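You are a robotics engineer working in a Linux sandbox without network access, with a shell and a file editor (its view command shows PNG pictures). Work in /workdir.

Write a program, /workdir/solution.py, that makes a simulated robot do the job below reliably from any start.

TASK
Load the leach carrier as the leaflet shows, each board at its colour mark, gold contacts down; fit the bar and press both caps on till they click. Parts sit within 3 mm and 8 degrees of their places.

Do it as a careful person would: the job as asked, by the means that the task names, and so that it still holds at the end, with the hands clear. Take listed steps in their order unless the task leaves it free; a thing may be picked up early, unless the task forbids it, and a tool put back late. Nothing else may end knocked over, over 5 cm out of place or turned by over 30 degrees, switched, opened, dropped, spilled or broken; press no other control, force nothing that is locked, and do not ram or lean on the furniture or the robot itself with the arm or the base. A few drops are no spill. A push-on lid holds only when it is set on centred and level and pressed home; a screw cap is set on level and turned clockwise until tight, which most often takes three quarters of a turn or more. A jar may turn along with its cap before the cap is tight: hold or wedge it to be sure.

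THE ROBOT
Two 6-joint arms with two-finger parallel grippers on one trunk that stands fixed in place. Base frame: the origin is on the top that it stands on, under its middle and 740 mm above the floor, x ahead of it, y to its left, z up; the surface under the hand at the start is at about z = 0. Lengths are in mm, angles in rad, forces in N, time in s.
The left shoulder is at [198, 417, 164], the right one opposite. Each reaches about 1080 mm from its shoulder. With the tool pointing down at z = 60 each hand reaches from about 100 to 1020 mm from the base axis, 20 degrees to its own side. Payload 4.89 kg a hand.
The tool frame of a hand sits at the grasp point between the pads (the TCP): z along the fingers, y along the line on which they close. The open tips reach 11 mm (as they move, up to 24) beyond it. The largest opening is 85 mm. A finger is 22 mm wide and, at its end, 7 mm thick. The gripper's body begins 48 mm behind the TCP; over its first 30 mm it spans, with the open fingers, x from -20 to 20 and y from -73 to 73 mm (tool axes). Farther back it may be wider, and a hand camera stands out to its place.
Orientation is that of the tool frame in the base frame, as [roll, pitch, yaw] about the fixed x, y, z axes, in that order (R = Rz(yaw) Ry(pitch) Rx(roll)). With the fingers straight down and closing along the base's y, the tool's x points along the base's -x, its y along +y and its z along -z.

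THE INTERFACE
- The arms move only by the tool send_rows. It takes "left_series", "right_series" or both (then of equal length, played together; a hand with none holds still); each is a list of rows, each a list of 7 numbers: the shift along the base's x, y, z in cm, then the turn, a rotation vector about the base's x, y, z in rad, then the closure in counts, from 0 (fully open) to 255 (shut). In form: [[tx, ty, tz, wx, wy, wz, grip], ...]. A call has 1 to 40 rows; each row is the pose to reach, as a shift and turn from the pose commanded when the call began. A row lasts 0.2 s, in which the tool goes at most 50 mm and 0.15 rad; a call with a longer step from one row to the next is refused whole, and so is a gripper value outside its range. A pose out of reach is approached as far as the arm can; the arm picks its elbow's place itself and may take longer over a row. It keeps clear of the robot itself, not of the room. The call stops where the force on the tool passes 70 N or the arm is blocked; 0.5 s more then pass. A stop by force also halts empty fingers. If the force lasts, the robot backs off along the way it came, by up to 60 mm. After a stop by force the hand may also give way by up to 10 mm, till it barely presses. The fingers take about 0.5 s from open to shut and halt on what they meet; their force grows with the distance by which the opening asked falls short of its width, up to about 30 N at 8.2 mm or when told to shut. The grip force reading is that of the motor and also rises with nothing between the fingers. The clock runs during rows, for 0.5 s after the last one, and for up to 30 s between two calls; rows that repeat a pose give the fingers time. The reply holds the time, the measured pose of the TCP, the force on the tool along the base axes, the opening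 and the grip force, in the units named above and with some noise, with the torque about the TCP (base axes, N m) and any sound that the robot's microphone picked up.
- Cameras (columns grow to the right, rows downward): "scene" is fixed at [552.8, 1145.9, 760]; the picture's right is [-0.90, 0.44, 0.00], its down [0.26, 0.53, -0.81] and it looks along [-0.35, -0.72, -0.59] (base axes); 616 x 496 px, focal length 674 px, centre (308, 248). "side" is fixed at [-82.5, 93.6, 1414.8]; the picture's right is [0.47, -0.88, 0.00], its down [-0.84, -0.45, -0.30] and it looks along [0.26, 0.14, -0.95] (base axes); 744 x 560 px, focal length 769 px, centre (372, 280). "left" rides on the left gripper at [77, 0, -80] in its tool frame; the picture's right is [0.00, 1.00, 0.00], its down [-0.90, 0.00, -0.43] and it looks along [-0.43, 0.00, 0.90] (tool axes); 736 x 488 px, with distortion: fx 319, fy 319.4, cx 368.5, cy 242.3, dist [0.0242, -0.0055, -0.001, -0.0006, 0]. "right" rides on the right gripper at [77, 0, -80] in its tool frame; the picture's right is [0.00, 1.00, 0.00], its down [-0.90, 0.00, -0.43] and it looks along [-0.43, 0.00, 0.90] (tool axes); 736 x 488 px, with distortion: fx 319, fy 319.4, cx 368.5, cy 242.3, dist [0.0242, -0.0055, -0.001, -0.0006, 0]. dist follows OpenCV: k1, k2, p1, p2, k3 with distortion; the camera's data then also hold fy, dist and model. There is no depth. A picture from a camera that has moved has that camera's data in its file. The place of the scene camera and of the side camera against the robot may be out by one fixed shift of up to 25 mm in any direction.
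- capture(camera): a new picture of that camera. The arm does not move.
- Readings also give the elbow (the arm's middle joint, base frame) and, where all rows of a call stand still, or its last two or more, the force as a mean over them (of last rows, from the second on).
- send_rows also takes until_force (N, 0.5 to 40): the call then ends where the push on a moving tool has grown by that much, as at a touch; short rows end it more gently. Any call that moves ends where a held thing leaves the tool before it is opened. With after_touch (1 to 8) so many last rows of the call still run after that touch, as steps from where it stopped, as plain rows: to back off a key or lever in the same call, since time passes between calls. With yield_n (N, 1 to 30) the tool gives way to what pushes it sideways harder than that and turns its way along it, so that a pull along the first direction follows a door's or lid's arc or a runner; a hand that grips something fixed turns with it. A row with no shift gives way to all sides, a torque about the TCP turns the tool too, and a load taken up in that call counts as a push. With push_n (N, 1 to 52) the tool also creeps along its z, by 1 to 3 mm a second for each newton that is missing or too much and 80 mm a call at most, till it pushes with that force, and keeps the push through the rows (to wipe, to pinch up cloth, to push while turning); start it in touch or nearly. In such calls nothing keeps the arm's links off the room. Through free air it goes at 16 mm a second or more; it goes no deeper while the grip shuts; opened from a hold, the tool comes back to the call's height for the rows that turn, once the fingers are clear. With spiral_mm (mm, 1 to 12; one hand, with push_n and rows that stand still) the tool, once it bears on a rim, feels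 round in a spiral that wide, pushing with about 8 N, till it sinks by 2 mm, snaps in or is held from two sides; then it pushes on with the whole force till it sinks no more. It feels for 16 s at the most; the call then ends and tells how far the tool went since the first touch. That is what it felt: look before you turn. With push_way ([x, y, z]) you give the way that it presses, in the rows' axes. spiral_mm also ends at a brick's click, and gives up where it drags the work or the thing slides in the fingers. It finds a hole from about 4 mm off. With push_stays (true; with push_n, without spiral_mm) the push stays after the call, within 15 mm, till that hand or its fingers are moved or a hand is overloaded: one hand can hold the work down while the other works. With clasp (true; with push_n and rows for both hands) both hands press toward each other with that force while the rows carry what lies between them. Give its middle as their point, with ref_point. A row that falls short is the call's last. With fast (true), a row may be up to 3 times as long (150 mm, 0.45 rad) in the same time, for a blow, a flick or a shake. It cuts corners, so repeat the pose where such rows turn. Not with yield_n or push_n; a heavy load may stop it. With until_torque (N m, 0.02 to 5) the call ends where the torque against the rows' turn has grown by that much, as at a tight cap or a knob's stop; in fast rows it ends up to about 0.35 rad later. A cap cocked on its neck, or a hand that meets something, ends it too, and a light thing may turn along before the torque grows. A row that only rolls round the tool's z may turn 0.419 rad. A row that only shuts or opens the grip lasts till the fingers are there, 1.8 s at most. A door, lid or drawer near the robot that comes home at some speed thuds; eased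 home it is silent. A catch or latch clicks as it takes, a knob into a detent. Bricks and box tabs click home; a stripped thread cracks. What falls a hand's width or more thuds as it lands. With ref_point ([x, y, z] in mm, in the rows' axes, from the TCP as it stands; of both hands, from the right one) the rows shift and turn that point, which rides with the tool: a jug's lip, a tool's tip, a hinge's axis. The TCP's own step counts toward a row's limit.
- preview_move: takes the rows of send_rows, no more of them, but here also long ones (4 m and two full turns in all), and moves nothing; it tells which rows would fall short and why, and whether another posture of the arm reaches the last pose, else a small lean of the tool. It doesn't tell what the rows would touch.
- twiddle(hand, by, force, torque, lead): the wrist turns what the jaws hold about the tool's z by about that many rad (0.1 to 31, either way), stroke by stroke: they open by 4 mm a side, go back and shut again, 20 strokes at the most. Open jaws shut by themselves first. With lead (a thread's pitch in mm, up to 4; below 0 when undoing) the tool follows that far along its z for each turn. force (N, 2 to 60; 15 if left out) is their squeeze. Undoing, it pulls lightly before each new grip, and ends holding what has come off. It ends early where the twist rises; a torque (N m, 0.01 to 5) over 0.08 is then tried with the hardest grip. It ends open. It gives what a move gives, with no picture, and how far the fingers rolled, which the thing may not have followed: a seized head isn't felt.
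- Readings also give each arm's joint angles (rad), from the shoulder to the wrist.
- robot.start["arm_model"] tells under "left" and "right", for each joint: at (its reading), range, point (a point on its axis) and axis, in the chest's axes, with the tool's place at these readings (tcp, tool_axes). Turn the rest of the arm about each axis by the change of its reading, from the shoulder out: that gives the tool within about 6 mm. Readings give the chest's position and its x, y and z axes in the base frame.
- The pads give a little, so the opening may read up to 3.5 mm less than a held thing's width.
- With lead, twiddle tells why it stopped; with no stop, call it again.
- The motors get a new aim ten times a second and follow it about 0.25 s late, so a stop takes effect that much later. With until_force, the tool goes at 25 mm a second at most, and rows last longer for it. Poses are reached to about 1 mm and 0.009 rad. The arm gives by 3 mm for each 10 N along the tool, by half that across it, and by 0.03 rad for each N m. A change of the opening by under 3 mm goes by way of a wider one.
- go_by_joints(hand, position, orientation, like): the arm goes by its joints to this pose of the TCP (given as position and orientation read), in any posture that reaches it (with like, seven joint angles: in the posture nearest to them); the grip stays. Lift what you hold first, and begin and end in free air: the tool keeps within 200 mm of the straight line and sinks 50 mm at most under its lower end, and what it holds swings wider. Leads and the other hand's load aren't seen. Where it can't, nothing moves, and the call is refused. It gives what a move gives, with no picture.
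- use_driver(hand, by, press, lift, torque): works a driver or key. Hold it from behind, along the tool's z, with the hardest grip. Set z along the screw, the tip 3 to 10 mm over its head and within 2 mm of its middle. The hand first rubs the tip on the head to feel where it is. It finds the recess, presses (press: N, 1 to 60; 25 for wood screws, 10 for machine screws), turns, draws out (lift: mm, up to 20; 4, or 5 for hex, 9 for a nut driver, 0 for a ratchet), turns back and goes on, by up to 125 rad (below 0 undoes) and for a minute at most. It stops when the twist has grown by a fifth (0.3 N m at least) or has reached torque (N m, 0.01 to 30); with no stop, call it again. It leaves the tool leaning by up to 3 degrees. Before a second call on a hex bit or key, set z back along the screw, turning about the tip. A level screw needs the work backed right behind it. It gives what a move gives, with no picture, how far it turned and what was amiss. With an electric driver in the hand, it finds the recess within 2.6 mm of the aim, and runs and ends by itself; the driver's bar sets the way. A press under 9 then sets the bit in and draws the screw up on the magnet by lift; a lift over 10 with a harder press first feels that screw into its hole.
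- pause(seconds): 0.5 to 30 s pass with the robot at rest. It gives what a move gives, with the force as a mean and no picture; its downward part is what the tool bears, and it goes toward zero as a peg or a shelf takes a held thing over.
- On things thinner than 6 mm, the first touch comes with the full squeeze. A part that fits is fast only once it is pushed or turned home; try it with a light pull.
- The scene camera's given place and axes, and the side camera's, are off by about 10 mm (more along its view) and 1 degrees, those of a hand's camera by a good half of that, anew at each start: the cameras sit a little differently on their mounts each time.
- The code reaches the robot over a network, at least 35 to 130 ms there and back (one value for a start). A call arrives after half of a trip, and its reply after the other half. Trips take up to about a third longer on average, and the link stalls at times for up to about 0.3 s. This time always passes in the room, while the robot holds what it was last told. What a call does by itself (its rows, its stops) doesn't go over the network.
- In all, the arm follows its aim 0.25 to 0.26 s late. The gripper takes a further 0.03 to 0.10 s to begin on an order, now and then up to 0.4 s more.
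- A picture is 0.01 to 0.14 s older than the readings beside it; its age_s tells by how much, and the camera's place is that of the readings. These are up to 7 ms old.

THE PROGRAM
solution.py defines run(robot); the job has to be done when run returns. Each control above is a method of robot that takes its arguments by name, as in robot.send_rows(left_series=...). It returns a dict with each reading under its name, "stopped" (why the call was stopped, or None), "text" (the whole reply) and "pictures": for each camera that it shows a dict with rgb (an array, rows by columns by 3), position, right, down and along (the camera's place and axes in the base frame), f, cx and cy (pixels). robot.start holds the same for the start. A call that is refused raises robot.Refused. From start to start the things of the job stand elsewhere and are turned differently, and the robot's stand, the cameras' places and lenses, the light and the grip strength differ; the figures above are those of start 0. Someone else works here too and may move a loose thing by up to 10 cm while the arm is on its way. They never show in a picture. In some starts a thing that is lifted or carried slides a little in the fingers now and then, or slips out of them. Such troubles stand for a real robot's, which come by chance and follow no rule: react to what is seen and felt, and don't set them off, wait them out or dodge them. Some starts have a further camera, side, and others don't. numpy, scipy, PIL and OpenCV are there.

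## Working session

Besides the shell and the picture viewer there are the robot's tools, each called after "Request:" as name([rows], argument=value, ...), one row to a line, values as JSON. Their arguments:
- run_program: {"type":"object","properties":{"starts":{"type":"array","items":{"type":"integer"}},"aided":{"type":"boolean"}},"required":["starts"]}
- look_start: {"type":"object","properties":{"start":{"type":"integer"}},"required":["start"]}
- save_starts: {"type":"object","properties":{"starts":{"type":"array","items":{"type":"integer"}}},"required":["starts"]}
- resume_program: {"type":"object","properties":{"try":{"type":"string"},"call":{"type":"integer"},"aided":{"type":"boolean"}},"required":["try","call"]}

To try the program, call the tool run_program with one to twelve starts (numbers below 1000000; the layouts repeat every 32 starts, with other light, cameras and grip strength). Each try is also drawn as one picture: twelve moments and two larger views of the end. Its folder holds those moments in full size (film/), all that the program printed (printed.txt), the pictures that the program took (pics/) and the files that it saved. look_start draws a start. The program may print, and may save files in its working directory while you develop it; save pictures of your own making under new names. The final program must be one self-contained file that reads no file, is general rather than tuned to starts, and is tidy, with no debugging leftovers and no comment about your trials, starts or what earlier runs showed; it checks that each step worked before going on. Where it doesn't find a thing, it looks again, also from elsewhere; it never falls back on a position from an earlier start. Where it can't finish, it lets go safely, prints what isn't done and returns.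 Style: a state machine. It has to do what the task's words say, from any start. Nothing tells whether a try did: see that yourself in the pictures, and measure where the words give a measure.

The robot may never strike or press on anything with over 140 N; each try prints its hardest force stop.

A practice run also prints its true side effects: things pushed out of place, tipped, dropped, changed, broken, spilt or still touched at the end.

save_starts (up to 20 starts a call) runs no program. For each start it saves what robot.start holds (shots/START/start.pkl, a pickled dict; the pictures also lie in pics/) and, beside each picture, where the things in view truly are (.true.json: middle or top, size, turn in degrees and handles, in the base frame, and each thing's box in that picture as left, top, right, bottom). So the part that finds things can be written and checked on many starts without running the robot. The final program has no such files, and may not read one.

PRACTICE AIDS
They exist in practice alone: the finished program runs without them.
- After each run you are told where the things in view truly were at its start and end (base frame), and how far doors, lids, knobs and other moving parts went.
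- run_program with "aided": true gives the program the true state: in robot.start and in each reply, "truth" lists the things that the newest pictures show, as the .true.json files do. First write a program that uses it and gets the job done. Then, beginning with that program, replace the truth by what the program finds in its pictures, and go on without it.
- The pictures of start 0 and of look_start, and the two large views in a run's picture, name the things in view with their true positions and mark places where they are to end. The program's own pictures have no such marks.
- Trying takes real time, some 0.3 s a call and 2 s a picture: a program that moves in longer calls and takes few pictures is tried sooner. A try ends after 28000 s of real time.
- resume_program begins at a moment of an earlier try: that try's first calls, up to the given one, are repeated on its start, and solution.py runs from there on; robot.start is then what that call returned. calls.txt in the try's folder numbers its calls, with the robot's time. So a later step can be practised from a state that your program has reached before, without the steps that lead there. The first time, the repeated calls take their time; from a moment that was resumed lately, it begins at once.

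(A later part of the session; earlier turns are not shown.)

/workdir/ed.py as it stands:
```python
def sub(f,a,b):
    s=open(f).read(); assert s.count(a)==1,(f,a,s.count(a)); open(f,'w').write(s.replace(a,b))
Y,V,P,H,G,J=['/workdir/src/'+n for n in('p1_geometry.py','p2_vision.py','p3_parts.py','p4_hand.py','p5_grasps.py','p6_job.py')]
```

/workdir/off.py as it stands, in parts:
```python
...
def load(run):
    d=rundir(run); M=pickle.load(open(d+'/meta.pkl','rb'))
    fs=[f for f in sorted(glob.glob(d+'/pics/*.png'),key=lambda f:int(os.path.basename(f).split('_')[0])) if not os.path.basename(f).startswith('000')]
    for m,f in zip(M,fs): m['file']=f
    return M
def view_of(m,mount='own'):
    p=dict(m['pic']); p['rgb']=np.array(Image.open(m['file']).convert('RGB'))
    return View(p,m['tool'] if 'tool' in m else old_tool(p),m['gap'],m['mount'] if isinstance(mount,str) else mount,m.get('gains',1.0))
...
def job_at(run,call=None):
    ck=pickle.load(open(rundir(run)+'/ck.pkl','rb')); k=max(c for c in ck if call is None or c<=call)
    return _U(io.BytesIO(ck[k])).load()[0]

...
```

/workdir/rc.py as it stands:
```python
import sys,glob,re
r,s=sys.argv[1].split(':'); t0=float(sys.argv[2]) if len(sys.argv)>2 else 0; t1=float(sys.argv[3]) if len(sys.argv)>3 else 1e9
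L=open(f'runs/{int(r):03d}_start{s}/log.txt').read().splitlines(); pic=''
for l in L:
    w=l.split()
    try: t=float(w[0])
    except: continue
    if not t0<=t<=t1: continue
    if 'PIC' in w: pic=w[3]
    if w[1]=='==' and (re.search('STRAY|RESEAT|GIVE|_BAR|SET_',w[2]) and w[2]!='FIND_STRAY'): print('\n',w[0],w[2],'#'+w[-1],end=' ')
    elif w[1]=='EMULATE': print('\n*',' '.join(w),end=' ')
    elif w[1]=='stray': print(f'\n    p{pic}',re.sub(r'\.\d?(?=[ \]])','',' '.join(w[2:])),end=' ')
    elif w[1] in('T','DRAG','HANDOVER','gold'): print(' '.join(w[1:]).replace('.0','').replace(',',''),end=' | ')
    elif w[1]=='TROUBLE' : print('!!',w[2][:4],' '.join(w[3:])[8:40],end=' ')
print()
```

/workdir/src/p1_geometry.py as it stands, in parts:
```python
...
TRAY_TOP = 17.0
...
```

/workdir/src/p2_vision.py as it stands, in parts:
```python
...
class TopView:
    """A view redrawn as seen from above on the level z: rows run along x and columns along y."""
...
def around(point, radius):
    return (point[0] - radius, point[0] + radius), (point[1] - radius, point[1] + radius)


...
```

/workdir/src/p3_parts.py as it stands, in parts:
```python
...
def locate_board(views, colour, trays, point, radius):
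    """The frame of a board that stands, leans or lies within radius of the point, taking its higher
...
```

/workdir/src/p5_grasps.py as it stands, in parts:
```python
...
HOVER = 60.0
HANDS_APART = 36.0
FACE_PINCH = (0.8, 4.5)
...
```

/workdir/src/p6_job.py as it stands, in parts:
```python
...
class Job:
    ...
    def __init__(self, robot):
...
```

```bash
cd /workdir && python3 rc.py 44:21 430 1000 | cut -c1-260 | head -30; grep -n "farther" runs/044_start21/printed.txt | head -5; sed -n 1,295p src/p3_parts.py
```

```text
* 436.6 EMULATE way blue !! PICK 'a part slipped out of the finge 
    p53 [327 229 25] [-45 -0 -0] 1.13 1.61 T blue l [327 230 29] 3 139 [16 41] | 
 458.3 RIGHT_STRAY #329 
    p58 [288 238 22] [-3 0 3 ] 0.23 0.73 
    p62 [330 247 7] [-19 0 2] 0.03 0.11 
    p65 [342 250 16] [-31 -0 -45] 0.03 0.38 !! FIND 'a blue board is nowhere to be s 
    p84 [332 248 7] [-17 -0 2] 0.03 0.13 
    p87 [341 250 14] [-30 -0 -43] 0.03 0.34 !! FIND 'a blue board is nowhere to be s 
    p106 [328 238 28] [-8 0 2] 0.06 0.34 
    p109 [342 250 14] [-30 -0 -44] 0.03 0.3 !! FIND 'a blue board is nowhere to be s 
    p128 [331 248 7] [-17 -0 2] 0.03 0.13 
    p131 [343 250 15] [-31 0 -47] 0.03 0.32 !! FIND 'a blue board is nowhere to be s 
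    p150 [327 238 28] [-8 0 2] 0.06 0.34 
10:FIND_STRAY: row 1 steps farther than a row can; nothing moved
17:FIND_STRAY: row 1 steps farther than a row can; nothing moved
19:FIND_STRAY: row 1 steps farther than a row can; nothing moved


# ---------------------------------------------------------------------------------------------
# Boards and racks

def tints(rgb):
    """How strongly each value has each board colour; zero on the carrier, the racks and the bench."""
    red, green, blue = np.moveaxis(rgb, -1, 0)
    excess = {"yellow": np.minimum(red, 1.6 * green - 0.3 * red) - 2 * blue, "green": green - 1.2 * np.maximum(red, blue),
              "blue": blue - 1.25 * np.maximum(red, green), "red": red - 1.9 * np.maximum(green, blue)}
    return {colour: np.maximum(value, 0.0) for colour, value in excess.items()}


def trace_top_edge(view, frame, length, reach):
    """Finds a board's top edge near the frame: a tinted line, lighter than the face below it and
    lighter or more tinted than what lies behind it.

    Gives the share of the line that is plain to see (None if it is hidden) and the y at which it seems
    to pass either end.
    """
    places, ys = np.linspace(-0.9, 0.9, 24), np.arange(-reach - 5, reach + 5, 0.2)
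    points = apply(frame, lattice(places * length / 2, ys, [0.0])).reshape(len(places), len(ys), 3)
    rgb, seen = view.sample(points), view.shows(points)
    level = np.where(seen, rgb.max(2), np.nan)
    side = 1 if apply(inverse(frame), view.eye)[1] < 0 else -1
    rise, fall = (np.nan_to_num(level - np.roll(level, s * 7, 1)) for s in (side, -side))
    plain = (rise > 6 + 0.12 * level) & (chroma(rgb) > 3 + 0.1 * level)
    plain &= (fall > 0.25 * level) | (chroma(rgb) - np.roll(chroma(rgb), -side * 8, 1) > 9)
    merit = np.where(plain, np.sqrt(np.maximum(rise + 0.5 * np.maximum(fall, 0), 0)), 0)
    middles, slopes = np.meshgrid(np.arange(-reach, reach + 0.1, 0.2), np.arange(-0.6 * reach, 0.6 * reach + 0.1, 0.2))
    lines = middles.reshape(-1, 1) + slopes.reshape(-1, 1) * places
    rows, columns = np.arange(len(places)), np.clip(np.round((lines - ys[0]) / 0.2).astype(int), 0, len(ys) - 1)
    best = np.argmax(merit[rows, columns].sum(1) - 0.5 * np.abs(slopes.ravel()))
    visible = seen[rows, columns[best]]
    share = plain[rows, columns[best]][visible].mean() if visible.sum() >= 6 else None
    return share, middles.flat[best] + slopes.flat[best] * np.array([-1.0, 1.0])


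def shows_board(view, berth, reach=3.0):
    """Whether a board's top edge runs along the berth; None if the view can't tell."""
    share, _ = trace_top_edge(view, berth.frame, berth.length, reach)
    return None if share is None else share > 0.6


def standing_board(view, board):
    """The exact frame of a standing board, from its top edge and the end under the camera; or None."""
    share, ends = trace_top_edge(view, board.frame, board.length, 5.0)
    trace_log("top edge", share, np.round(ends, 1))  #DBG
    if share is None or share < 0.45:
        return None
    frame = board.frame @ pose(y=ends.mean(), yaw=(ends[1] - ends[0]) / board.length)
    side = np.sign(apply(inverse(frame), view.eye)[0])
    xs = np.arange(-18.0, 14.0, 0.25)
    points = apply(frame, lattice(side * (board.length / 2 + xs), [-0.4, 0.0, 0.4], [0.0])).reshape(len(xs), 3, 3)
    rgb = view.sample(points)
    level = np.convolve((chroma(rgb) * rgb.max(2)).max(1), np.ones(5) / 5, "same")
    end = xs[np.argmax((level < 0.3 * np.median(level[:20])) & (xs > xs[20]))]
    trace_log("top end", end)  #DBG
    return frame @ pose(x=side * end) if view.shows(points, 2.0).all() and abs(end) < 12 else frame


def rack_matches(view, rack):
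    """Whether boards stand in the slots where they should, and in none beside them."""
    for x in Tray(rack.frame, rack.slots + 2).slot_xs:
        expected = [berth for berth in rack.berths if berth.filled and berth.x == x]
        shares = [trace_top_edge(view, b.frame, b.length, 3.0)[0] for b in expected or [Berth(rack, x, 0.0, "green")]]
        shares = [share for share in shares if share is not None]
        if shares and (max(shares) < 0.25 if expected else max(shares) > 0.8):
            trace_log("mismatch", x, shares)  #DBG
            return False
    return True


def spot_racks(view, carrier):
    """Rough middles of the dark, colourful boxes on the bench."""
    top = TopView(view, TRAY_TOP + 8, step=3.0)
    top.valid &= ~carrier.covers(top.points, 5.0)
    colourful = (sum(tints(top.rgb).values()) > 4) & top.valid
    allowed = cv2.blur(colourful.astype(np.float32), (30, 30)) > 0.03
    middles = []
    for _ in range(3):
        score, frame = top.best_box(top.darkness(), (2.7 * RACK_PITCH, TRAY_HALF_WIDTH), allowed)
        trace_log("rack?", round(score, 2), np.round(frame[:2, 3]))  #DBG
        if score > 0.6:
            middles.append(frame[:3, 3])
        allowed &= ~Tray(frame, 6).covers(top.points, 45.0)
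    return middles


def spot_rack(view, rack, point, radius, others=()):
    """The frame within radius of the point at which a rack's boards match the light lines in the view
    best, and its body a dark box; or None."""
    half = 115
    top, body = (TopView(view, z, around(point, radius + half), 1.0) for z in (BOARD_TOP, TRAY_TOP))
    for tray, layer in itertools.product(others, (top, body)):
        layer.valid &= ~tray.covers(layer.points)
    level = top.rgb.max(2)
    thin = cv2.morphologyEx(level, cv2.MORPH_TOPHAT, np.ones((4, 4), np.uint8))
    lines = (np.clip((thin - 6) / 25, 0, 1) * (chroma(top.rgb) > 3 + 0.08 * level) * top.valid).astype(np.float32)
    dark = (np.clip(2 * body.darkness(), 0, 1) * body.valid).astype(np.float32)
    places = lattice(np.arange(-half, half), np.arange(-half, half), [0.0]).reshape(2 * half, 2 * half, 3)

    def attempt(yaw):
        turned = Tray(pose(yaw=yaw), rack.slots)
        inside = turned.covers(places)
        rim = turned.covers(places, 10.0) & ~inside
        box = 2 * (inside / inside.sum() - rim / rim.sum()).astype(np.float32)
        pattern = np.zeros((2 * half, 2 * half), np.uint8)
        for berth in (b for b in rack.berths if b.filled):
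            ends = apply(pose(half, half, 0, yaw), [(berth.x, berth.y + s * berth.length / 2, 0) for s in (-1, 1)])
            cv2.line(pattern, *(tuple(int(round(16 * v)) for v in end[1::-1]) for end in ends), 255, 1, cv2.LINE_AA, 4)
        pattern = (pattern / max(pattern.sum(), 1)).astype(np.float32)
        pattern = 4 * cv2.GaussianBlur(pattern, (0, 0), 1.0) - 4 * cv2.GaussianBlur(pattern, (0, 0), 6.0)
        scores = cv2.matchTemplate(lines, pattern, cv2.TM_CCORR) + cv2.matchTemplate(dark, box, cv2.TM_CCORR)
        _, score, _, (column, row) = cv2.minMaxLoc(scores)
        return score, yaw, pose(*top.points[row + half, column + half, :2], 0.0, yaw)

    rough = max((attempt(heading(rack.frame) + turn) for turn in np.radians(np.arange(-90, 90, 2.0))), key=lambda r: r[0])
    score, _, frame = max((attempt(rough[1] + turn) for turn in np.radians([-1, -0.5, 0, 0.5, 1])), key=lambda r: r[0])
    trace_log("lines", round(score, 2), np.round(frame[:2, 3], 1), round(np.degrees(heading(frame)), 1))  #DBG
    return frame if score > 0.5 else None


def full_rack(frame, slots):
    rack = Tray(frame, slots)
    rack.berths = [Berth(rack, x, 0.0, "green", filled=True) for x in rack.slot_xs]
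    return rack


def identify_rack(view, middle):
    """The rack near this point, seen from above, with as many slots as it shows boards; or None."""
    frame = spot_rack(view, full_rack(np.eye(4), 5), middle, 40)
    if frame is None:
        return None
    longer = full_rack(frame, 9)
    xs = [berth.x for berth in longer.berths if shows_board(view, berth)]
    trace_log("rack slots", xs, [round(trace_top_edge(view, b.frame, 133, 3)[0] or -1, 2) for b in longer.berths])  #DBG
    if len(xs) < 3:
        return None
    return full_rack(frame @ pose(x=(xs[0] + xs[-1]) / 2), round((xs[-1] - xs[0]) / RACK_PITCH) + 1)


def read_face(view, frame, length):
    """A standing board's colour and whether black chips break it up on the side in view; or None."""
    xs, zs = np.arange(-length / 2 + 3, length / 2 - 3), np.arange(-16.0, -4.0)
    points = apply(frame, lattice(xs, [0.0], zs)).reshape(len(xs), len(zs), 3)
    points = points[view.shows(points).all(1)]
    if len(points) < 0.4 * len(xs):
        return None
    rgb = view.sample(points)
    values = tints(rgb)
    colour = max(values, key=lambda c: values[c].mean())
    along = (chroma(rgb) / (rgb.max(2) + 8))[:, 2:9].mean(1)
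    evenness = np.percentile(along, 25) / max(np.percentile(along, 90), 1e-3)
    trace_log("face", {c[0]: round(float(v.mean()), 1) for c, v in values.items()}, round(evenness, 2))  #DBG
    if values[colour].mean() < 0.6 * sum(v.mean() for v in values.values()) + 0.3:
        return None
    return colour, evenness < 0.68


def read_rack(view, rack):
    """The berths of a full rack that is seen from one end, or None if some board is not plain to see."""
    eye = apply(inverse(rack.frame), view.eye)
    berths = []
    for slot in rack.berths:
        face = read_face(view, slot.frame, slot.length)
        if face is None:
            return None
        colour, chips_in_view = face
        for berth in berths_of(rack, slot.x, colour):
            berth.chips, berth.filled = (1 if (eye[0] > slot.x) == chips_in_view else -1), True
            berths.append(berth)
    return berths


def held_board_shift(view, frame, length):
    """How far a held board is from the frame along its length, read at the end under the camera
    against a plain ground; or None."""
    eye = apply(inverse(frame), view.eye)
    side = np.sign(eye[0])
    z = -BOARD_HEIGHT if abs(eye[0]) > length / 2 else 0.0
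    xs, ys = length / 2 + np.arange(-24.0, 24.0, 0.1), np.arange(-5.0, 5.1, 0.2)
    points = apply(frame, lattice(side * xs, ys, [z])).reshape(len(xs), len(ys), 3)
    seen = view.shows(points, 3.0).all(1)
    if seen.sum() < 100:
        return None
    xs, rgb = xs[seen], view.sample(points[seen]) + 12
    changes = [rgb[:, 18:-18] / flank - 1 for flank in (rgb[:, :-36], rgb[:, 36:])]
    left, right = (np.dstack([2 * np.diff(change, axis=2), change[..., 2]]) for change in changes)
    ridge = np.linalg.norm(np.where(left * right > 0, np.minimum(np.abs(left), np.abs(right)), 0), axis=2)
    profile = np.convolve(ridge.max(1), np.ones(5) / 5, "same")
    ends = [k for k in range(25, len(xs) - 40) if profile[k] > 0.16 and profile[k + 1:k + 40].max() <= 0.16
            and np.median(profile[k - 25:k]) > 0.2]
    if not ends:
        return None
    half = 0.5 * np.median(profile[ends[0] - 20:ends[0] - 5])
    last = ends[0] - 20 + np.flatnonzero(profile[ends[0] - 20:ends[0] + 8] > half)[-1]
    trace_log("profile", " ".join("%2d" % (100 * p) for p in profile[max(last - 48, 0):last + 40:4]))  #DBG
    return side * (xs[last] - length / 2)


# ---------------------------------------------------------------------------------------------
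# A board that has fallen

class Silhouette:
    """How much each place of a view looks like a stray board, redrawn on one level: above 0 for its
    colour and below 0 for others. floor holds the height at which each ray meets something known."""
    LEVEL = 20.0

    def __init__(self, view, colour, trays, area):
        self.top = top = TopView(view, self.LEVEL, area, 1.0)
        self.floor, alike = np.zeros(top.valid.shape, np.float32), np.zeros(top.valid.shape, np.uint8)
        least_saturation = np.full(top.valid.shape, 0.27, np.float32)
        berths = [berth for tray in trays for berth in tray.berths if berth.filled]
        for tray in trays:
            self._paint(self.floor, tray.frame, (tray.half_length, TRAY_HALF_WIDTH), (0.0, TRAY_TOP), TRAY_TOP)
            if tray.is_carrier:
                side = np.sign(apply(inverse(tray.frame), view.eye)[1])
                self._paint(alike, tray.frame @ pose(y=side * TRAY_HALF_WIDTH), (112.0, 1.0), (0.0, TRAY_TOP - 1), 1)
                # A board that mirrors the pale carrier loses most of its colour.
                self._paint(least_saturation, tray.frame, (tray.half_length, TRAY_HALF_WIDTH), (TRAY_TOP,), 0.1)
        for z, berth in itertools.product(np.arange(-21.0, 0.0, 3.0), berths):
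            self._paint(self.floor, berth.frame, (berth.length / 2, 1.5), (z, z + 3), BOARD_TOP + z + 1.5)
        for berth in (berth for berth in berths if berth.colour == colour):
            self._paint(alike, berth.frame, (berth.length / 2 + 1, 4.0), (-21.0, 0.0), 1)
        own = colour_masks(top.rgb, least_saturation)[colour]
        self.own = cv2.morphologyEx((own & top.valid & (alike == 0)).astype(np.uint8), cv2.MORPH_OPEN, np.ones((2, 2)))
        filled = cv2.morphologyEx(self.own, cv2.MORPH_CLOSE, cv2.getStructuringElement(cv2.MORPH_ELLIPSE, (15, 15)))
        if colour == "yellow":
            filled = cv2.erode(filled, np.ones((3, 3)))     # a divider's thickness widens its outline
        doubt = np.where(top.against_bench(top.rgb.min(2)) > 0.1, -0.2, -0.5)
        # The glossy faces of the other boards mirror a stray's colour.
        trust = np.where(self.floor > TRAY_TOP, 0.1, 1.0)
        self.weights = cv2.GaussianBlur(np.where(filled, trust, np.where(top.valid & (alike == 0), doubt, 0.0)), (0, 0), 1.0)

    def _paint(self, layer, frame, half_size, zs, value):
        corners = apply(frame, lattice(*([-half, half] for half in half_size), zs))
        cv2.fillConvexPoly(layer, cv2.convexHull(np.stack(self.top.cells(corners)[::-1], 1)), value)

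    def match(self, points, normals):
        """For each set of points that covers a board: its weight in the view, and the size it appears in."""
        cells, rays = self.top.cells(points), self.top.eye - points.mean(1)
        open_to_view = points[..., 2] > self.floor[cells]
        sizes = np.abs(np.sum(normals * rays, 1)) * (self.top.eye[2] - self.LEVEL) ** 2 / rays[:, 2] ** 3
        return sizes * (self.weights[cells] * open_to_view).mean(1), sizes * open_to_view.mean(1)


def evolve(poses, judge, steps):
    """The best pose (place, roll, pitch and yaw) that comes of weeding these out and varying them by
    ever smaller steps. judge gives the merits of poses at one of three degrees of fineness."""
    random = np.random.default_rng(0)
    for spread, fineness, kept in zip(np.geomspace(1.0, 0.04, 24), [0] * 8 + [1] * 10 + [2] * 6, np.geomspace(200, 20, 24)):
        poses = poses[np.argsort(-judge(poses, fineness))[:int(kept)]]
        poses = np.r_[poses, np.repeat(poses, 8, 0) + spread * random.normal(size=(8 * len(poses), 6)) * steps]
    return poses[np.argmax(judge(poses, 2))]


def locate_board(views, colour, trays, point, radius):
    """The frame of a board that stands, leans or lies within radius of the point, taking its higher
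    long edge for its top; or None."""
    length, random = BOARD_LENGTH[colour], np.random.default_rng(0)
    height = BOARD_HEIGHT - (0.0 if colour == "yellow" else CONTACTS_HEIGHT)
    silhouettes = [Silhouette(view, colour, trays, around(point, radius + 90)) for view in views]

    def judge(poses, fineness):
        axes, density = Rotation.from_euler("xyz", poses[:, 3:]).as_matrix(), 3 * 2 ** fineness
        xs, zs = ((np.arange(n) + 0.5) / n - 0.5 for n in (round(density * length / height), density))
        points = poses[:, None, :3] + lattice(length * xs, [0.0], height * zs) @ axes.transpose(0, 2, 1)
        clearance = points[..., 2] - ground_level(points, trays)
        weight, size = np.sum([s.match(points, axes[:, :, 1]) for s in silhouettes], 0)
        floating = np.clip(clearance.min(1) - 2 - 5 * np.abs(axes[:, 2, 2]), 0, 8)
        return weight - 0.02 * floating - 0.4 * np.abs(poses[:, 4]), size

    seeds = []
    for silhouette in silhouettes:
        places, eye = silhouette.top.points[silhouette.own > 0, :2], silhouette.top.eye
        places = places[np.linalg.norm(places - point[:2], axis=1) < radius]
        if len(places) > 100:
            places, zs = random.choice(places, 8000), random.uniform(1.0, 42.0, (8000, 1))
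            places = eye[:2] + (places - eye[:2]) * (eye[2] - zs) / (eye[2] - Silhouette.LEVEL)
            seeds.append(np.c_[places, zs, random.uniform(-1, 1, (8000, 3)) * (np.pi / 2, 0.0, np.pi / 2)])
    if not seeds:
        return None
    best = evolve(np.concatenate(seeds), lambda *arguments: judge(*arguments)[0], (4.0, 4.0, 4.0, 0.25, 0.04, 0.07))
    (weight,), (size,) = judge(best[None], 2)
    x, y, z, roll, pitch, yaw = best
    trace_log("stray", np.round(best[:3], 1), np.round(np.degrees(best[3:]), 1), round(weight, 2), round(size, 2))  #DBG
    if weight < max(0.25 * size, 0.15):
        return None
    roll = wrap(2 * roll) / 2
    return pose(x, y, z, yaw, pitch, roll) @ pose(z=(height if abs(roll) < 1.2 else BOARD_HEIGHT) / 2)


def outline_board(view, guess, length):
    """The frame of a board that is held by its edges, near the guess and with z across its face: vivid or
```

```bash
cd /workdir && cat show.py; python3 show.py 44:21 51,52,53,59,60,61 0.8; grep -n "  T \|TROUBLE\|stray " runs/044_start21/log.txt 2>/dev/null | head -20; ls runs/044_start21
```

```text
exec(open('off.py').read())
M=load(sys.argv[1]); ks=[int(a) for a in sys.argv[2].split(',')]; sc=float(sys.argv[3]) if len(sys.argv)>3 else .55
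ims=[cv2.putText(cv2.resize(cv2.imread(M[k]['file']),None,fx=sc,fy=sc,interpolation=cv2.INTER_AREA),str(k),(5,20),0,.7,(0,255,0),2) for k in ks]
cv2.imwrite('v/a.png',grid(ims,min(len(ks),int(1300/736/sc) or 1)))
239:  205.4 TROUBLE PICK_BOARD Dropped('a part slipped out of the fingers')
253:  220.9 stray [300.9 226.7  33.9] [0.6 0.  2.4] 0.38 1.1
254:  220.9    T green  [300.0, 225.0, 32.0] 2.0 0 [17.0, 47.0]
322:  273.7 TROUBLE PICK_BOARD Dropped('a part slipped out of the fingers')
339:  297.6 stray [ 275.8 -126.2   33.6] [-0.7  0.1 19.8] 0.3 1.04
340:  297.6    T green  [275.0, -128.0, 27.0] 20.0 3 [8.0, 45.0]
422:  374.5 TROUBLE PICK_BOARD Dropped('a part slipped out of the fingers')
440:  395.4 stray [388.1 418.9  26.8] [0.5 0.1 0.2] 0.7 0.9
505:  442.8 TROUBLE PICK_BOARD Dropped('a part slipped out of the fingers')
519:  458.3 stray [327.2 229.4  25.8] [-45.7  -0.   -0.1] 1.13 1.61
520:  458.3    T blue l [327.0, 230.0, 29.0] 3.0 139 [16.0, 41.0]
564:  502.4 stray [288.  238.9  22.4] [-3.9  0.1  3. ] 0.23 0.73
587:  530.8 stray [330.  247.7   7.6] [-19.1   0.    2.5] 0.03 0.11
595:  547.4 stray [342.7 250.5  16.1] [-31.2  -0.2 -45.3] 0.03 0.38
634:  628.0 TROUBLE FIND_STRAY Trouble('a blue board is nowhere to be seen')
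648:  645.1 stray [332.1 248.1   7.7] [-17.2  -0.1   2.9] 0.03 0.13
656:  661.7 stray [341.7 250.6  14.9] [-30.7  -0.  -43.7] 0.03 0.34
695:  742.8 TROUBLE FIND_STRAY Trouble('a blue board is nowhere to be seen')
709:  760.1 stray [328.  238.4  28.7] [-8.9  0.1  2.9] 0.06 0.34
717:  776.7 stray [342.5 250.1  14.2] [-30.7  -0.2 -44.7] 0.03 0.3
calls.txt
ck.pkl
film
film.png
log.txt
meta.pkl
pics
printed.txt
solution.py
```

View /workdir/v/a.png

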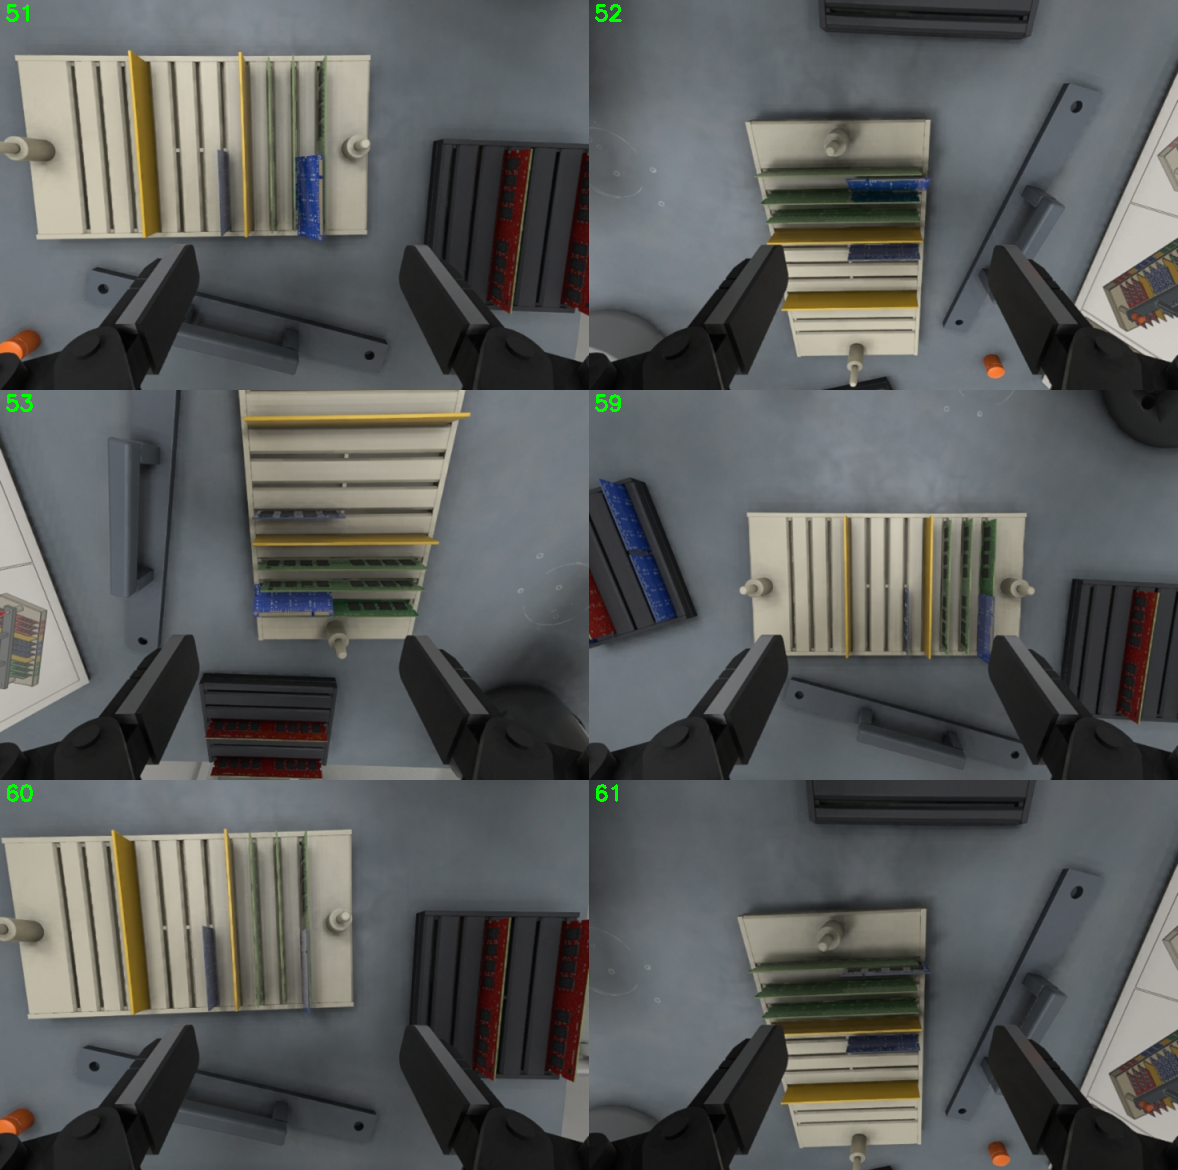

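```bash
cd /workdir && cat res.py m2.py dev_tail.py build.py; python3 rc.py 44:27 415 1100 | cut -c1-230 | head -50
```

```text
# generic resume: RES = [(run dir, call, state name)], chosen by the clock
def resume(robot,job,state):
    def clock(d,c): return float([l for l in open(f'/workdir/runs/{d}/calls.txt') if l.split()[0]==str(c)][0].split()[1])
    d,c,name=min(RES,key=lambda r:abs(clock(*r[:2])-robot.start['clock']))
    fresh=job
    job,state=restore(robot,f'/workdir/runs/{d}/ck.pkl',c)
    for k,v in vars(fresh).items(): vars(job).setdefault(k,v)
    job.tried=[]; job.visits=Counter(); _D['cap']=c+1500; _D['res']=d
    trace_log('RESUMED',d,c)
    return job,State[name]
RES=[('033_start16',408,'SEEK_BAR'),('033_start22',433,'SEEK_BAR'),('033_start64',437,'SEEK_BAR'),('033_start71',421,'SEEK_BAR')]
MODES={'033_start16':['out','in','lean'],'033_start22':['in','onside','half','out'],'033_start64':['onside','across','pins','lean'],'033_start71':['half','out','across','pins']}; SEED=0


# ---- dev only ----
import time as _time, pickle as _pickle, traceback as _tb, sys as _sys
np.set_printoptions(precision=3, suppress=True, linewidth=200, legacy='1.25')
_log = open('log.txt', 'w')
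_D = dict(clock=0.0, truth={}, n=0, meta=[], t0=_time.time())
def trace_log(*a): print('%7.1f' % _D['clock'], *a, file=_log, flush=True)
class _Proxy:
    def __init__(s, r):
        s._r = r; s.start = dict(r.start); s.Refused = r.Refused; s.start['pictures'] = {'left': None, 'right': None, **r.start['pictures']}
    def __getattr__(s, name):
        f = getattr(s._r, name)
        def call(**kw):
            _D['n'] += 1
            if _D['n'] > _D.get('cap', 1600): raise SystemError('call cap')
            try: r = f(**kw)
            except s.Refused as e:
                trace_log('#%d' % _D['n'], name, 'REFUSED', str(e)[:200]); raise
            _D['clock'] = r.get('clock', _D['clock'])
            if name == 'capture':
                pic = r['pictures'][kw['camera']]
                fr = _sys._getframe(1); names = []; hand = fr.f_locals.get('self')
                while fr and len(names) < 4: names.append(fr.f_code.co_name); fr = fr.f_back
                k = len(_D['meta'])
                _D['meta'].append(dict(k=k, call=_D['n'], by=names, hand=kw['camera'], gap=getattr(hand, 'gap', 85), mount=getattr(hand, 'mount', None), gains=getattr(hand, 'gains', 1.0), tool=getattr(hand, 'tool', None), truth=r.get('truth'), pic={a: b for a, b in pic.items() if a != 'rgb'}))
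                _pickle.dump(_D['meta'], open('meta.pkl', 'wb'))
                _D['truth'] = r.get('truth')
                trace_log('#%d' % _D['n'], 'PIC', k, kw['camera'], names[1:3])
                job = _D.get('job')
                if r.get('truth') and names[1] in ('insert_board', 'pick_board'):
                    T = _D['meta'][-1]['tool']; F = T @ job.held if names[1] == 'insert_board' else job.transfer.source.frame
                    q = min(r['truth'], key=lambda q: np.linalg.norm(apply(inverse(F), q['centre']) - (0, 0, -15)))
                    trace_log('TRUE', names[1][:4], (apply(inverse(F), q['centre']) + (0, 0, 15)).round(1), q['tilt'])
            elif name == 'preview_move':
                if 'fall short' in r['text']: trace_log('#%d' % _D['n'], 'preview', r['text'][:170])
            else:
                h = 'left' if 'left_series' in kw else 'right'
                extra = [l for l in r['text'].split('\n') if not l.startswith(('left', 'right', 'chest', 'clock', 'stopped in', 'hardest', 'stops so'))]
                trace_log('#%d' % _D['n'], ' mv', h[0], len(kw.get(h + '_series', [])), r[h + '_position'], 'F', r[h + '_force'], r[h + '_ft_torque'], 'gap', r[h + '_finger_gap'], r[h + '_finger_force'], {k: v for k, v in kw.items() if 'series' not in k} or '', (r['stopped'] or '')[:110], extra or '')
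                hd = _sys._getframe(1).f_locals.get('self')
                if r.get('truth') and getattr(hd, 'holding', False):
                    ro, pi_, ya = r[h + '_orientation']; T = inverse(pose(*r[h + '_position'], ya, pi_, ro))
                    q = min(r['truth'], key=lambda q: np.linalg.norm(apply(T, q['centre']) * (0.3, 2, 1) - (0, 0, 25)))
                    trace_log('INHAND', q['name'][:5], apply(T, q['centre']).round().astype(int), q['tilt'], 'z', q['foot_top_z'][0])
            return r
        return call
def _mk(name): return globals()[name].__new__(globals()[name])
class _P(_pickle.Pickler):
    def persistent_id(s, o):
        if isinstance(o, _Proxy): return ('robot',)
        if isinstance(o, type) and globals().get(o.__name__) is o and o.__module__ == __name__: return ('cls', o.__name__)
        if isinstance(o, State): return ('state', o.name)
        if isinstance(o, dict) and 'rgb' in o: return ('pic',)
        return None
class _U(_pickle.Unpickler):
    def persistent_load(s, k):
        return {'robot': lambda: _D['robot'], 'cls': lambda: globals()[k[1]], 'state': lambda: State[k[1]], 'pic': lambda: None}[k[0]]()
def checkpoint(job, state):
    _D['job'] = job
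    trace_log('==', state.name, 'after call', _D['n'])
    _D.setdefault('ck', {})
    import io
    f = io.BytesIO(); _P(f).dump((job, state)); _D['ck'][_D['n']] = f.getvalue()
    _pickle.dump(_D['ck'], open('ck.pkl', 'wb'))
def restore(robot, path, call):
    import io
    _D['robot'] = robot; _D['n'] = call
    job, state = _U(io.BytesIO(_pickle.load(open(path, 'rb'))[call])).load()
    for h in job.hands:
        h._note(robot.start)
    return job, state
def resume(robot, job, state): return job, state
_run = run
def run(robot):
    try: _run(_Proxy(robot))
    except Exception:
        print(_tb.format_exc()[-900:]); trace_log(_tb.format_exc())
    print('calls', _D['n'], 'pics', len(_D['meta']), 'real %.0f' % (_time.time() - _D['t0']))
import glob,sys,re
s=''.join(open(f).read() for f in sorted(glob.glob('/workdir/src/p*.py')))
if 'final' in sys.argv:
    s=''.join(l for l in s.splitlines(True) if not l.rstrip().endswith('#DBG'))
    assert 'trace_log' not in s and 'checkpoint' not in s
else:
    s+=open('/workdir/dev_tail.py').read()
    for a in sys.argv[1:]: s+='\n'+open(a).read()
compile(s,'solution.py','exec')
open('/workdir/solution.py','w').write(s); print(len(s.splitlines()),'lines')

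* 416.8 EMULATE drop blue !! PICK 'a part slipped out of the finge 
    p52 [357 398 22] [ 76 -0 -23] 1.89 2.97 T blue l [357 399 18] -24 90 [17 19] | 
 450.7 RIGHT_STRAY #295 !! RIGH 'the fingers missed a part') 
    p58 [358 398 22] [ 76 -0 -23] 1 2.95 T blue l [357 399 18] -24 90 [17 19] | 
 487.2 RIGHT_STRAY #321 
    p64 [357 398 22] [ 78 -0 -23] 1 2.97 T blue l [357 399 18] -24 90 [17 19] | 
 539.7 DRAG_STRAY #356 DRAG [10. 23. 0.] | 
    p69 [367 420 19] [ 92 -0 -24 ] 2.34 2.99 T blue l [367 422 18] -24 90 [17 19] | 
 582.2 DRAG_STRAY #386 DRAG [-14. -21. 0.] | 
    p74 [356 404 19] [ 92 0 -25] 2.65 2.99 T blue l [357 404 18] -24 90 [17 19] | 
 618.1 DRAG_STRAY #408 DRAG [-10. -23. 0.] | 
    p79 [347 380 20] [ 84 1 -23] 2.24 2.91 T blue l [347 381 18] -22 90 [17 19] | 
 653.7 DRAG_STRAY #430 DRAG [-29. 13. 0.] | 
    p84 [322 392 19] [ 92 0 -22] 2.61 2.96 T blue l [321 394 18] -22 90 [17 19] | 
 690.0 LIFT_STRAY #452 T blue l [321 394 18] -22 90 [17 19] | 
 713.2 INSPECT_STRAY #463 gold [ 0.21 -0.51] | T blue l [322 394 95] -21 90 [93 97] | 
 713.2 PASS_STRAY #464 HANDOVER right [370. -60. 135.] [-20. -0. 8.] 0.7 | 
* 773.5 EMULATE way blue !! PICK 'a part slipped out of the finge 
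    p93 [324 230 35] [ 0 0 -43] 0.85 1.08 T blue l [323 229 32] -44 0 [17 47] | 
 795.9 PINCH_STRAY #521 
* 839.1 EMULATE drop blue !! PICK 'a part slipped out of the finge 
    p102 [296 -97 29] [ 0 -0 30] 0.63 0.93 
* 914.4 EMULATE way blue !! PICK 'a part slipped out of the finge 
    p111 [302 -55 17] [ 1 -0 -11] 0.66 0.83 T blue l [302 -57 15] -11 0 [0 30] | 
 943.5 PINCH_STRAY #627 
* 988.1 EMULATE drop blue !! PICK 'a part slipped out of the finge 
    p121 [209 -98 3] [94 -0 29] 2.07 2.61 
    p124 [208 -97 2] [85 0 29] 2.48 2.58 T blue l [209 -101 1] 28 90 [0 2] | 
 1039.2 DRAG_STRAY #690 DRAG [-6. 10. 0.] | 
    p129 [202 -86 2] [-92 0 29] 2.47 2.57 T blue l [203 -90 1] 28 90 [0 2] | 
 1076.8 LIFT_STRAY #712 T blue l [203 -90 1] 28 90 [0 2] | 
 1097.5 INSPECT_STRAY #721 gold [-0.67 0.36] | T blue l [200 -88 91] 31 90 [90 92] | 
 1097.5 PASS_STRAY #722 
```

```bash
cd /workdir && python3 rc.py 44:5 440 1180 | cut -c1-200 | head -70
```

```text
* 442.1 EMULATE drop blue !! PICK 'a part slipped out of the finge 
    p52 [366 368 20] [-94 -0 -1] 2.41 3.0 T blue l [365 369 18] 0 90 [17 19] | 
 472.1 DRAG_STRAY #308 DRAG [-0. 25. 0.] | 
    p57 [363 380 19] [-86 -0 -17] 2.71 2.99 T blue l [363 382 18] -17 90 [17 19] | 
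 509.1 DRAG_STRAY #331 DRAG [-27. 9. 0.] | 
    p62 [337 389 20] [-86 -0 -17] 2.37 3.01 T blue l [337 391 18] -18 90 [17 19] | 
 545.1 LIFT_STRAY #354 T blue l [337 391 18] -18 90 [17 19] | 
 559.8 INSPECT_STRAY #361 gold [ 0.15 -0.62] | T blue l [338 388 95] -16 90 [93 96] | 
 559.8 PASS_STRAY #362 HANDOVER right [370. -60. 135.] [-20. -0. 8.] 0.7 | 
 603.6 RESEAT_BOARD #390 !! RESE 'the fingers missed a part') 
    p70 [211 170 29 ] [ 0 0 -86] 0.77 1.1 
* 657.6 EMULATE way blue !! PICK 'a part slipped out of the finge 
    p75 [285 143 44] [ 84 -10 2] 1.53 3.94 
    p78 [285 141 43] [-87 -12 4] 2.65 3.73 T blue l [284 144 42] -176 90 [31 53] | 
 694.4 DRAG_STRAY #454 DRAG [-24. -7. 0.] | 
    p82 [286 142 42] [90 -7 5] 2.71 3.8 T blue l [283 143 42] -176 90 [32 51] | 
 729.1 DRAG_STRAY #473 DRAG [-40. -4. -0.] | 
    p86 [267 141 43] [ 88 -14 5] 2.61 3.7 T blue l [266 143 43] -175 90 [28 59] | 
 765.7 DRAG_STRAY #493 DRAG [-25. 1. 0.] | 
    p90 [269 142 43] [-91 -12 5] 2.57 3.86 T blue l [266 143 43] -175 90 [28 58] | 
 800.8 DRAG_STRAY #512 DRAG [-39. -4. -0.] | 
    p94 [249 140 43] [ 88 -19 5] 2.46 3.63 T blue l [248 142 44] -175 90 [26 61] | 
 837.1 DRAG_STRAY #532 DRAG [-25. -0. 0.] | 
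    p98 [251 141 43 ] [-90 -8 4] 2.73 3.82 T blue l [250 142 42] -175 90 [32 52] | 
 871.8 DRAG_STRAY #551 DRAG [-39. -3. -0.] | 
    p102 [235 140 48] [ 89 -18 6] 1.18 3.98 T blue l [225 140 42] -175 90 [16 68] | 
 908.4 DRAG_STRAY #571 DRAG [-25. -2. 0.] | 
    p106 [231 139 44 ] [ 87 -15 3] 1 3.49 T blue l [225 140 42] -175 90 [16 68] | 
 942.1 DRAG_STRAY #590 DRAG [-39. -2. -0.] | 
    p110 [229 140 45] [ 89 -24 12] 1 3.51 T blue l [225 140 42] -175 90 [16 68] | 
 977.9 DRAG_STRAY #610 DRAG [-35. -8. -0.] | 
    p114 [231 139 43] [ 88 -14 0] 1.34 3.54 T blue l [225 140 42] -175 90 [16 68] | 
 1013.4 DRAG_STRAY #630 DRAG [-25. 3. 0.] | 
    p118 [231 140 43] [ 90 -13 7] 1.24 3.57 T blue l [225 140 42] -175 90 [16 68] | 
 1047.1 DRAG_STRAY #649 DRAG [-39. -5. -0.] | 
    p122 [230 140 44] [ 90 -17 9] 1.34 3.56 T blue l [225 141 42] -175 90 [16 68] | 
 1081.9 DRAG_STRAY #668 DRAG [38. 6. 0.] | 
    p126 [255 143 42] [88 -9 4] 2.54 3.68 T blue l [254 145 42] -175 90 [32 51] | 
 1118.6 DRAG_STRAY #688 DRAG [-39. -3. -0.] | 
    p130 [255 143 42 ] [-90 -3 5] 2 3.77 T green [221 137 23] -85 9 [8 38] | T blue l [253 145 41] -175 90 [34 48] | 
 1154.5 LIFT_STRAY #707 !! LIFT 'a part slipped out of the finge 
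```

```bash
cd /workdir && grep -n "class Stray" -B2 -A16 src/p1_geometry.py && python3 - <<'E'
from ed import *
sub(G,"HANDS_APART = 36.0","HANDS_APART = 31.0")
sub(P,'''    def __init__(self, view, colour, trays, area):
        self.top = top = TopView(view, self.LEVEL, area, 1.0)''','''    def __init__(self, view, colour, trays, area, wary):
        self.top = top = TopView(view, self.LEVEL, area, 1.0)''')
sub(P,'''        trust = np.where(self.floor > TRAY_TOP, 0.1, 1.0)''','''        trust = np.where(wary & (self.floor > TRAY_TOP), 0.1, 1.0)''')
sub(P,'''def locate_board(views, colour, trays, point, radius):
    """The frame of a board that stands, leans or lies within radius of the point, taking its higher
    long edge for its top; or None."""''','''def locate_board(views, colour, trays, point, radius, wary=True):
    """The frame of a board that stands, leans or lies within radius of the point, taking its higher
    long edge for its top; or None. If wary, its colour in front of another board counts for little."""''')
sub(P,"around(point, radius + 90)) for view in views]","around(point, radius + 90), wary) for view in views]")
E
export OMP_NUM_THREADS=1 OPENBLAS_NUM_THREADS=1
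cat > t35.py <<'E'
from off import *
M=load("44:21"); job=job_at("44:21",420)
print([(m['k'],m['call'],m['by'][1:3]) for m in M[56:70]])
for ks,pt in (((60,61,62),(327,229,17)),((63,64,65),(327,229,17)),((66,67,68),(327,229,17))):
  for wary in (True,False):
    f=locate_board([view_of(M[k]) for k in ks],'blue',job.trays,np.array(pt,float),110.,wary); print(ks,wary,None if f is None else f[:3,3])
E
python3 t35.py
```

```text
171-
172-@dataclass(eq=False)
173:class Stray:
174-    """A board that is in no berth, at the frame where it was last known to be."""
175-    colour: str
176-    frame: np.ndarray
177-
178-    @property
179-    def length(self):
180-        return BOARD_LENGTH[self.colour]
181-
182-    @property
183-    def centre(self):
184-        return apply(self.frame, (0.0, 0.0, -BOARD_HEIGHT / 2))
185-
186-
187-@dataclass(eq=False)
188-class Tray:
189-    frame: np.ndarray
[(56, 354, ['views', 'views_around']), (57, 357, ['views', 'views_around']), (58, 361, ['views', 'views_around']), (59, 371, ['views', 'relocate']), (60, 374, ['views', 'views_around']), (61, 377, ['views', 'views_around']), (62, 381, ['views', 'views_around']), (63, 384, ['views', 'views_around']), (64, 387, ['views', 'views_around']), (65, 391, ['views', 'views_around']), (66, 394, ['views', 'views_around']), (67, 397, ['views', 'views_around']), (68, 401, ['views', 'views_around']), (69, 404, ['views', 'views_around'])]
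    stray [331.9 248.5   6.9] [-17.6   0.    2.8] 0.03 0.12
(60, 61, 62) True None
    stray [328.1 235.8  33.4] [-7.2  0.   2.7] 0.5 1.08
(60, 61, 62) False [328.074 237.413  46.286]
    stray [327.8 238.4  27.8] [-9.1  0.   3. ] 0.05 0.33
(63, 64, 65) True None
    stray [332.  235.7  34.6] [-7.3  0.   2.3] 0.5 1.16
(63, 64, 65) False [331.973 237.311  47.478]
    stray [340.1 208.1  15.2] [75.7 -0.  67.7] 0.03 0.3
(66, 67, 68) True None
    stray [328.1 238.5  32.4] [-8.9 -0.5  0.5] 0.18 0.62
(66, 67, 68) False [328.019 240.492  45.28 ]
```

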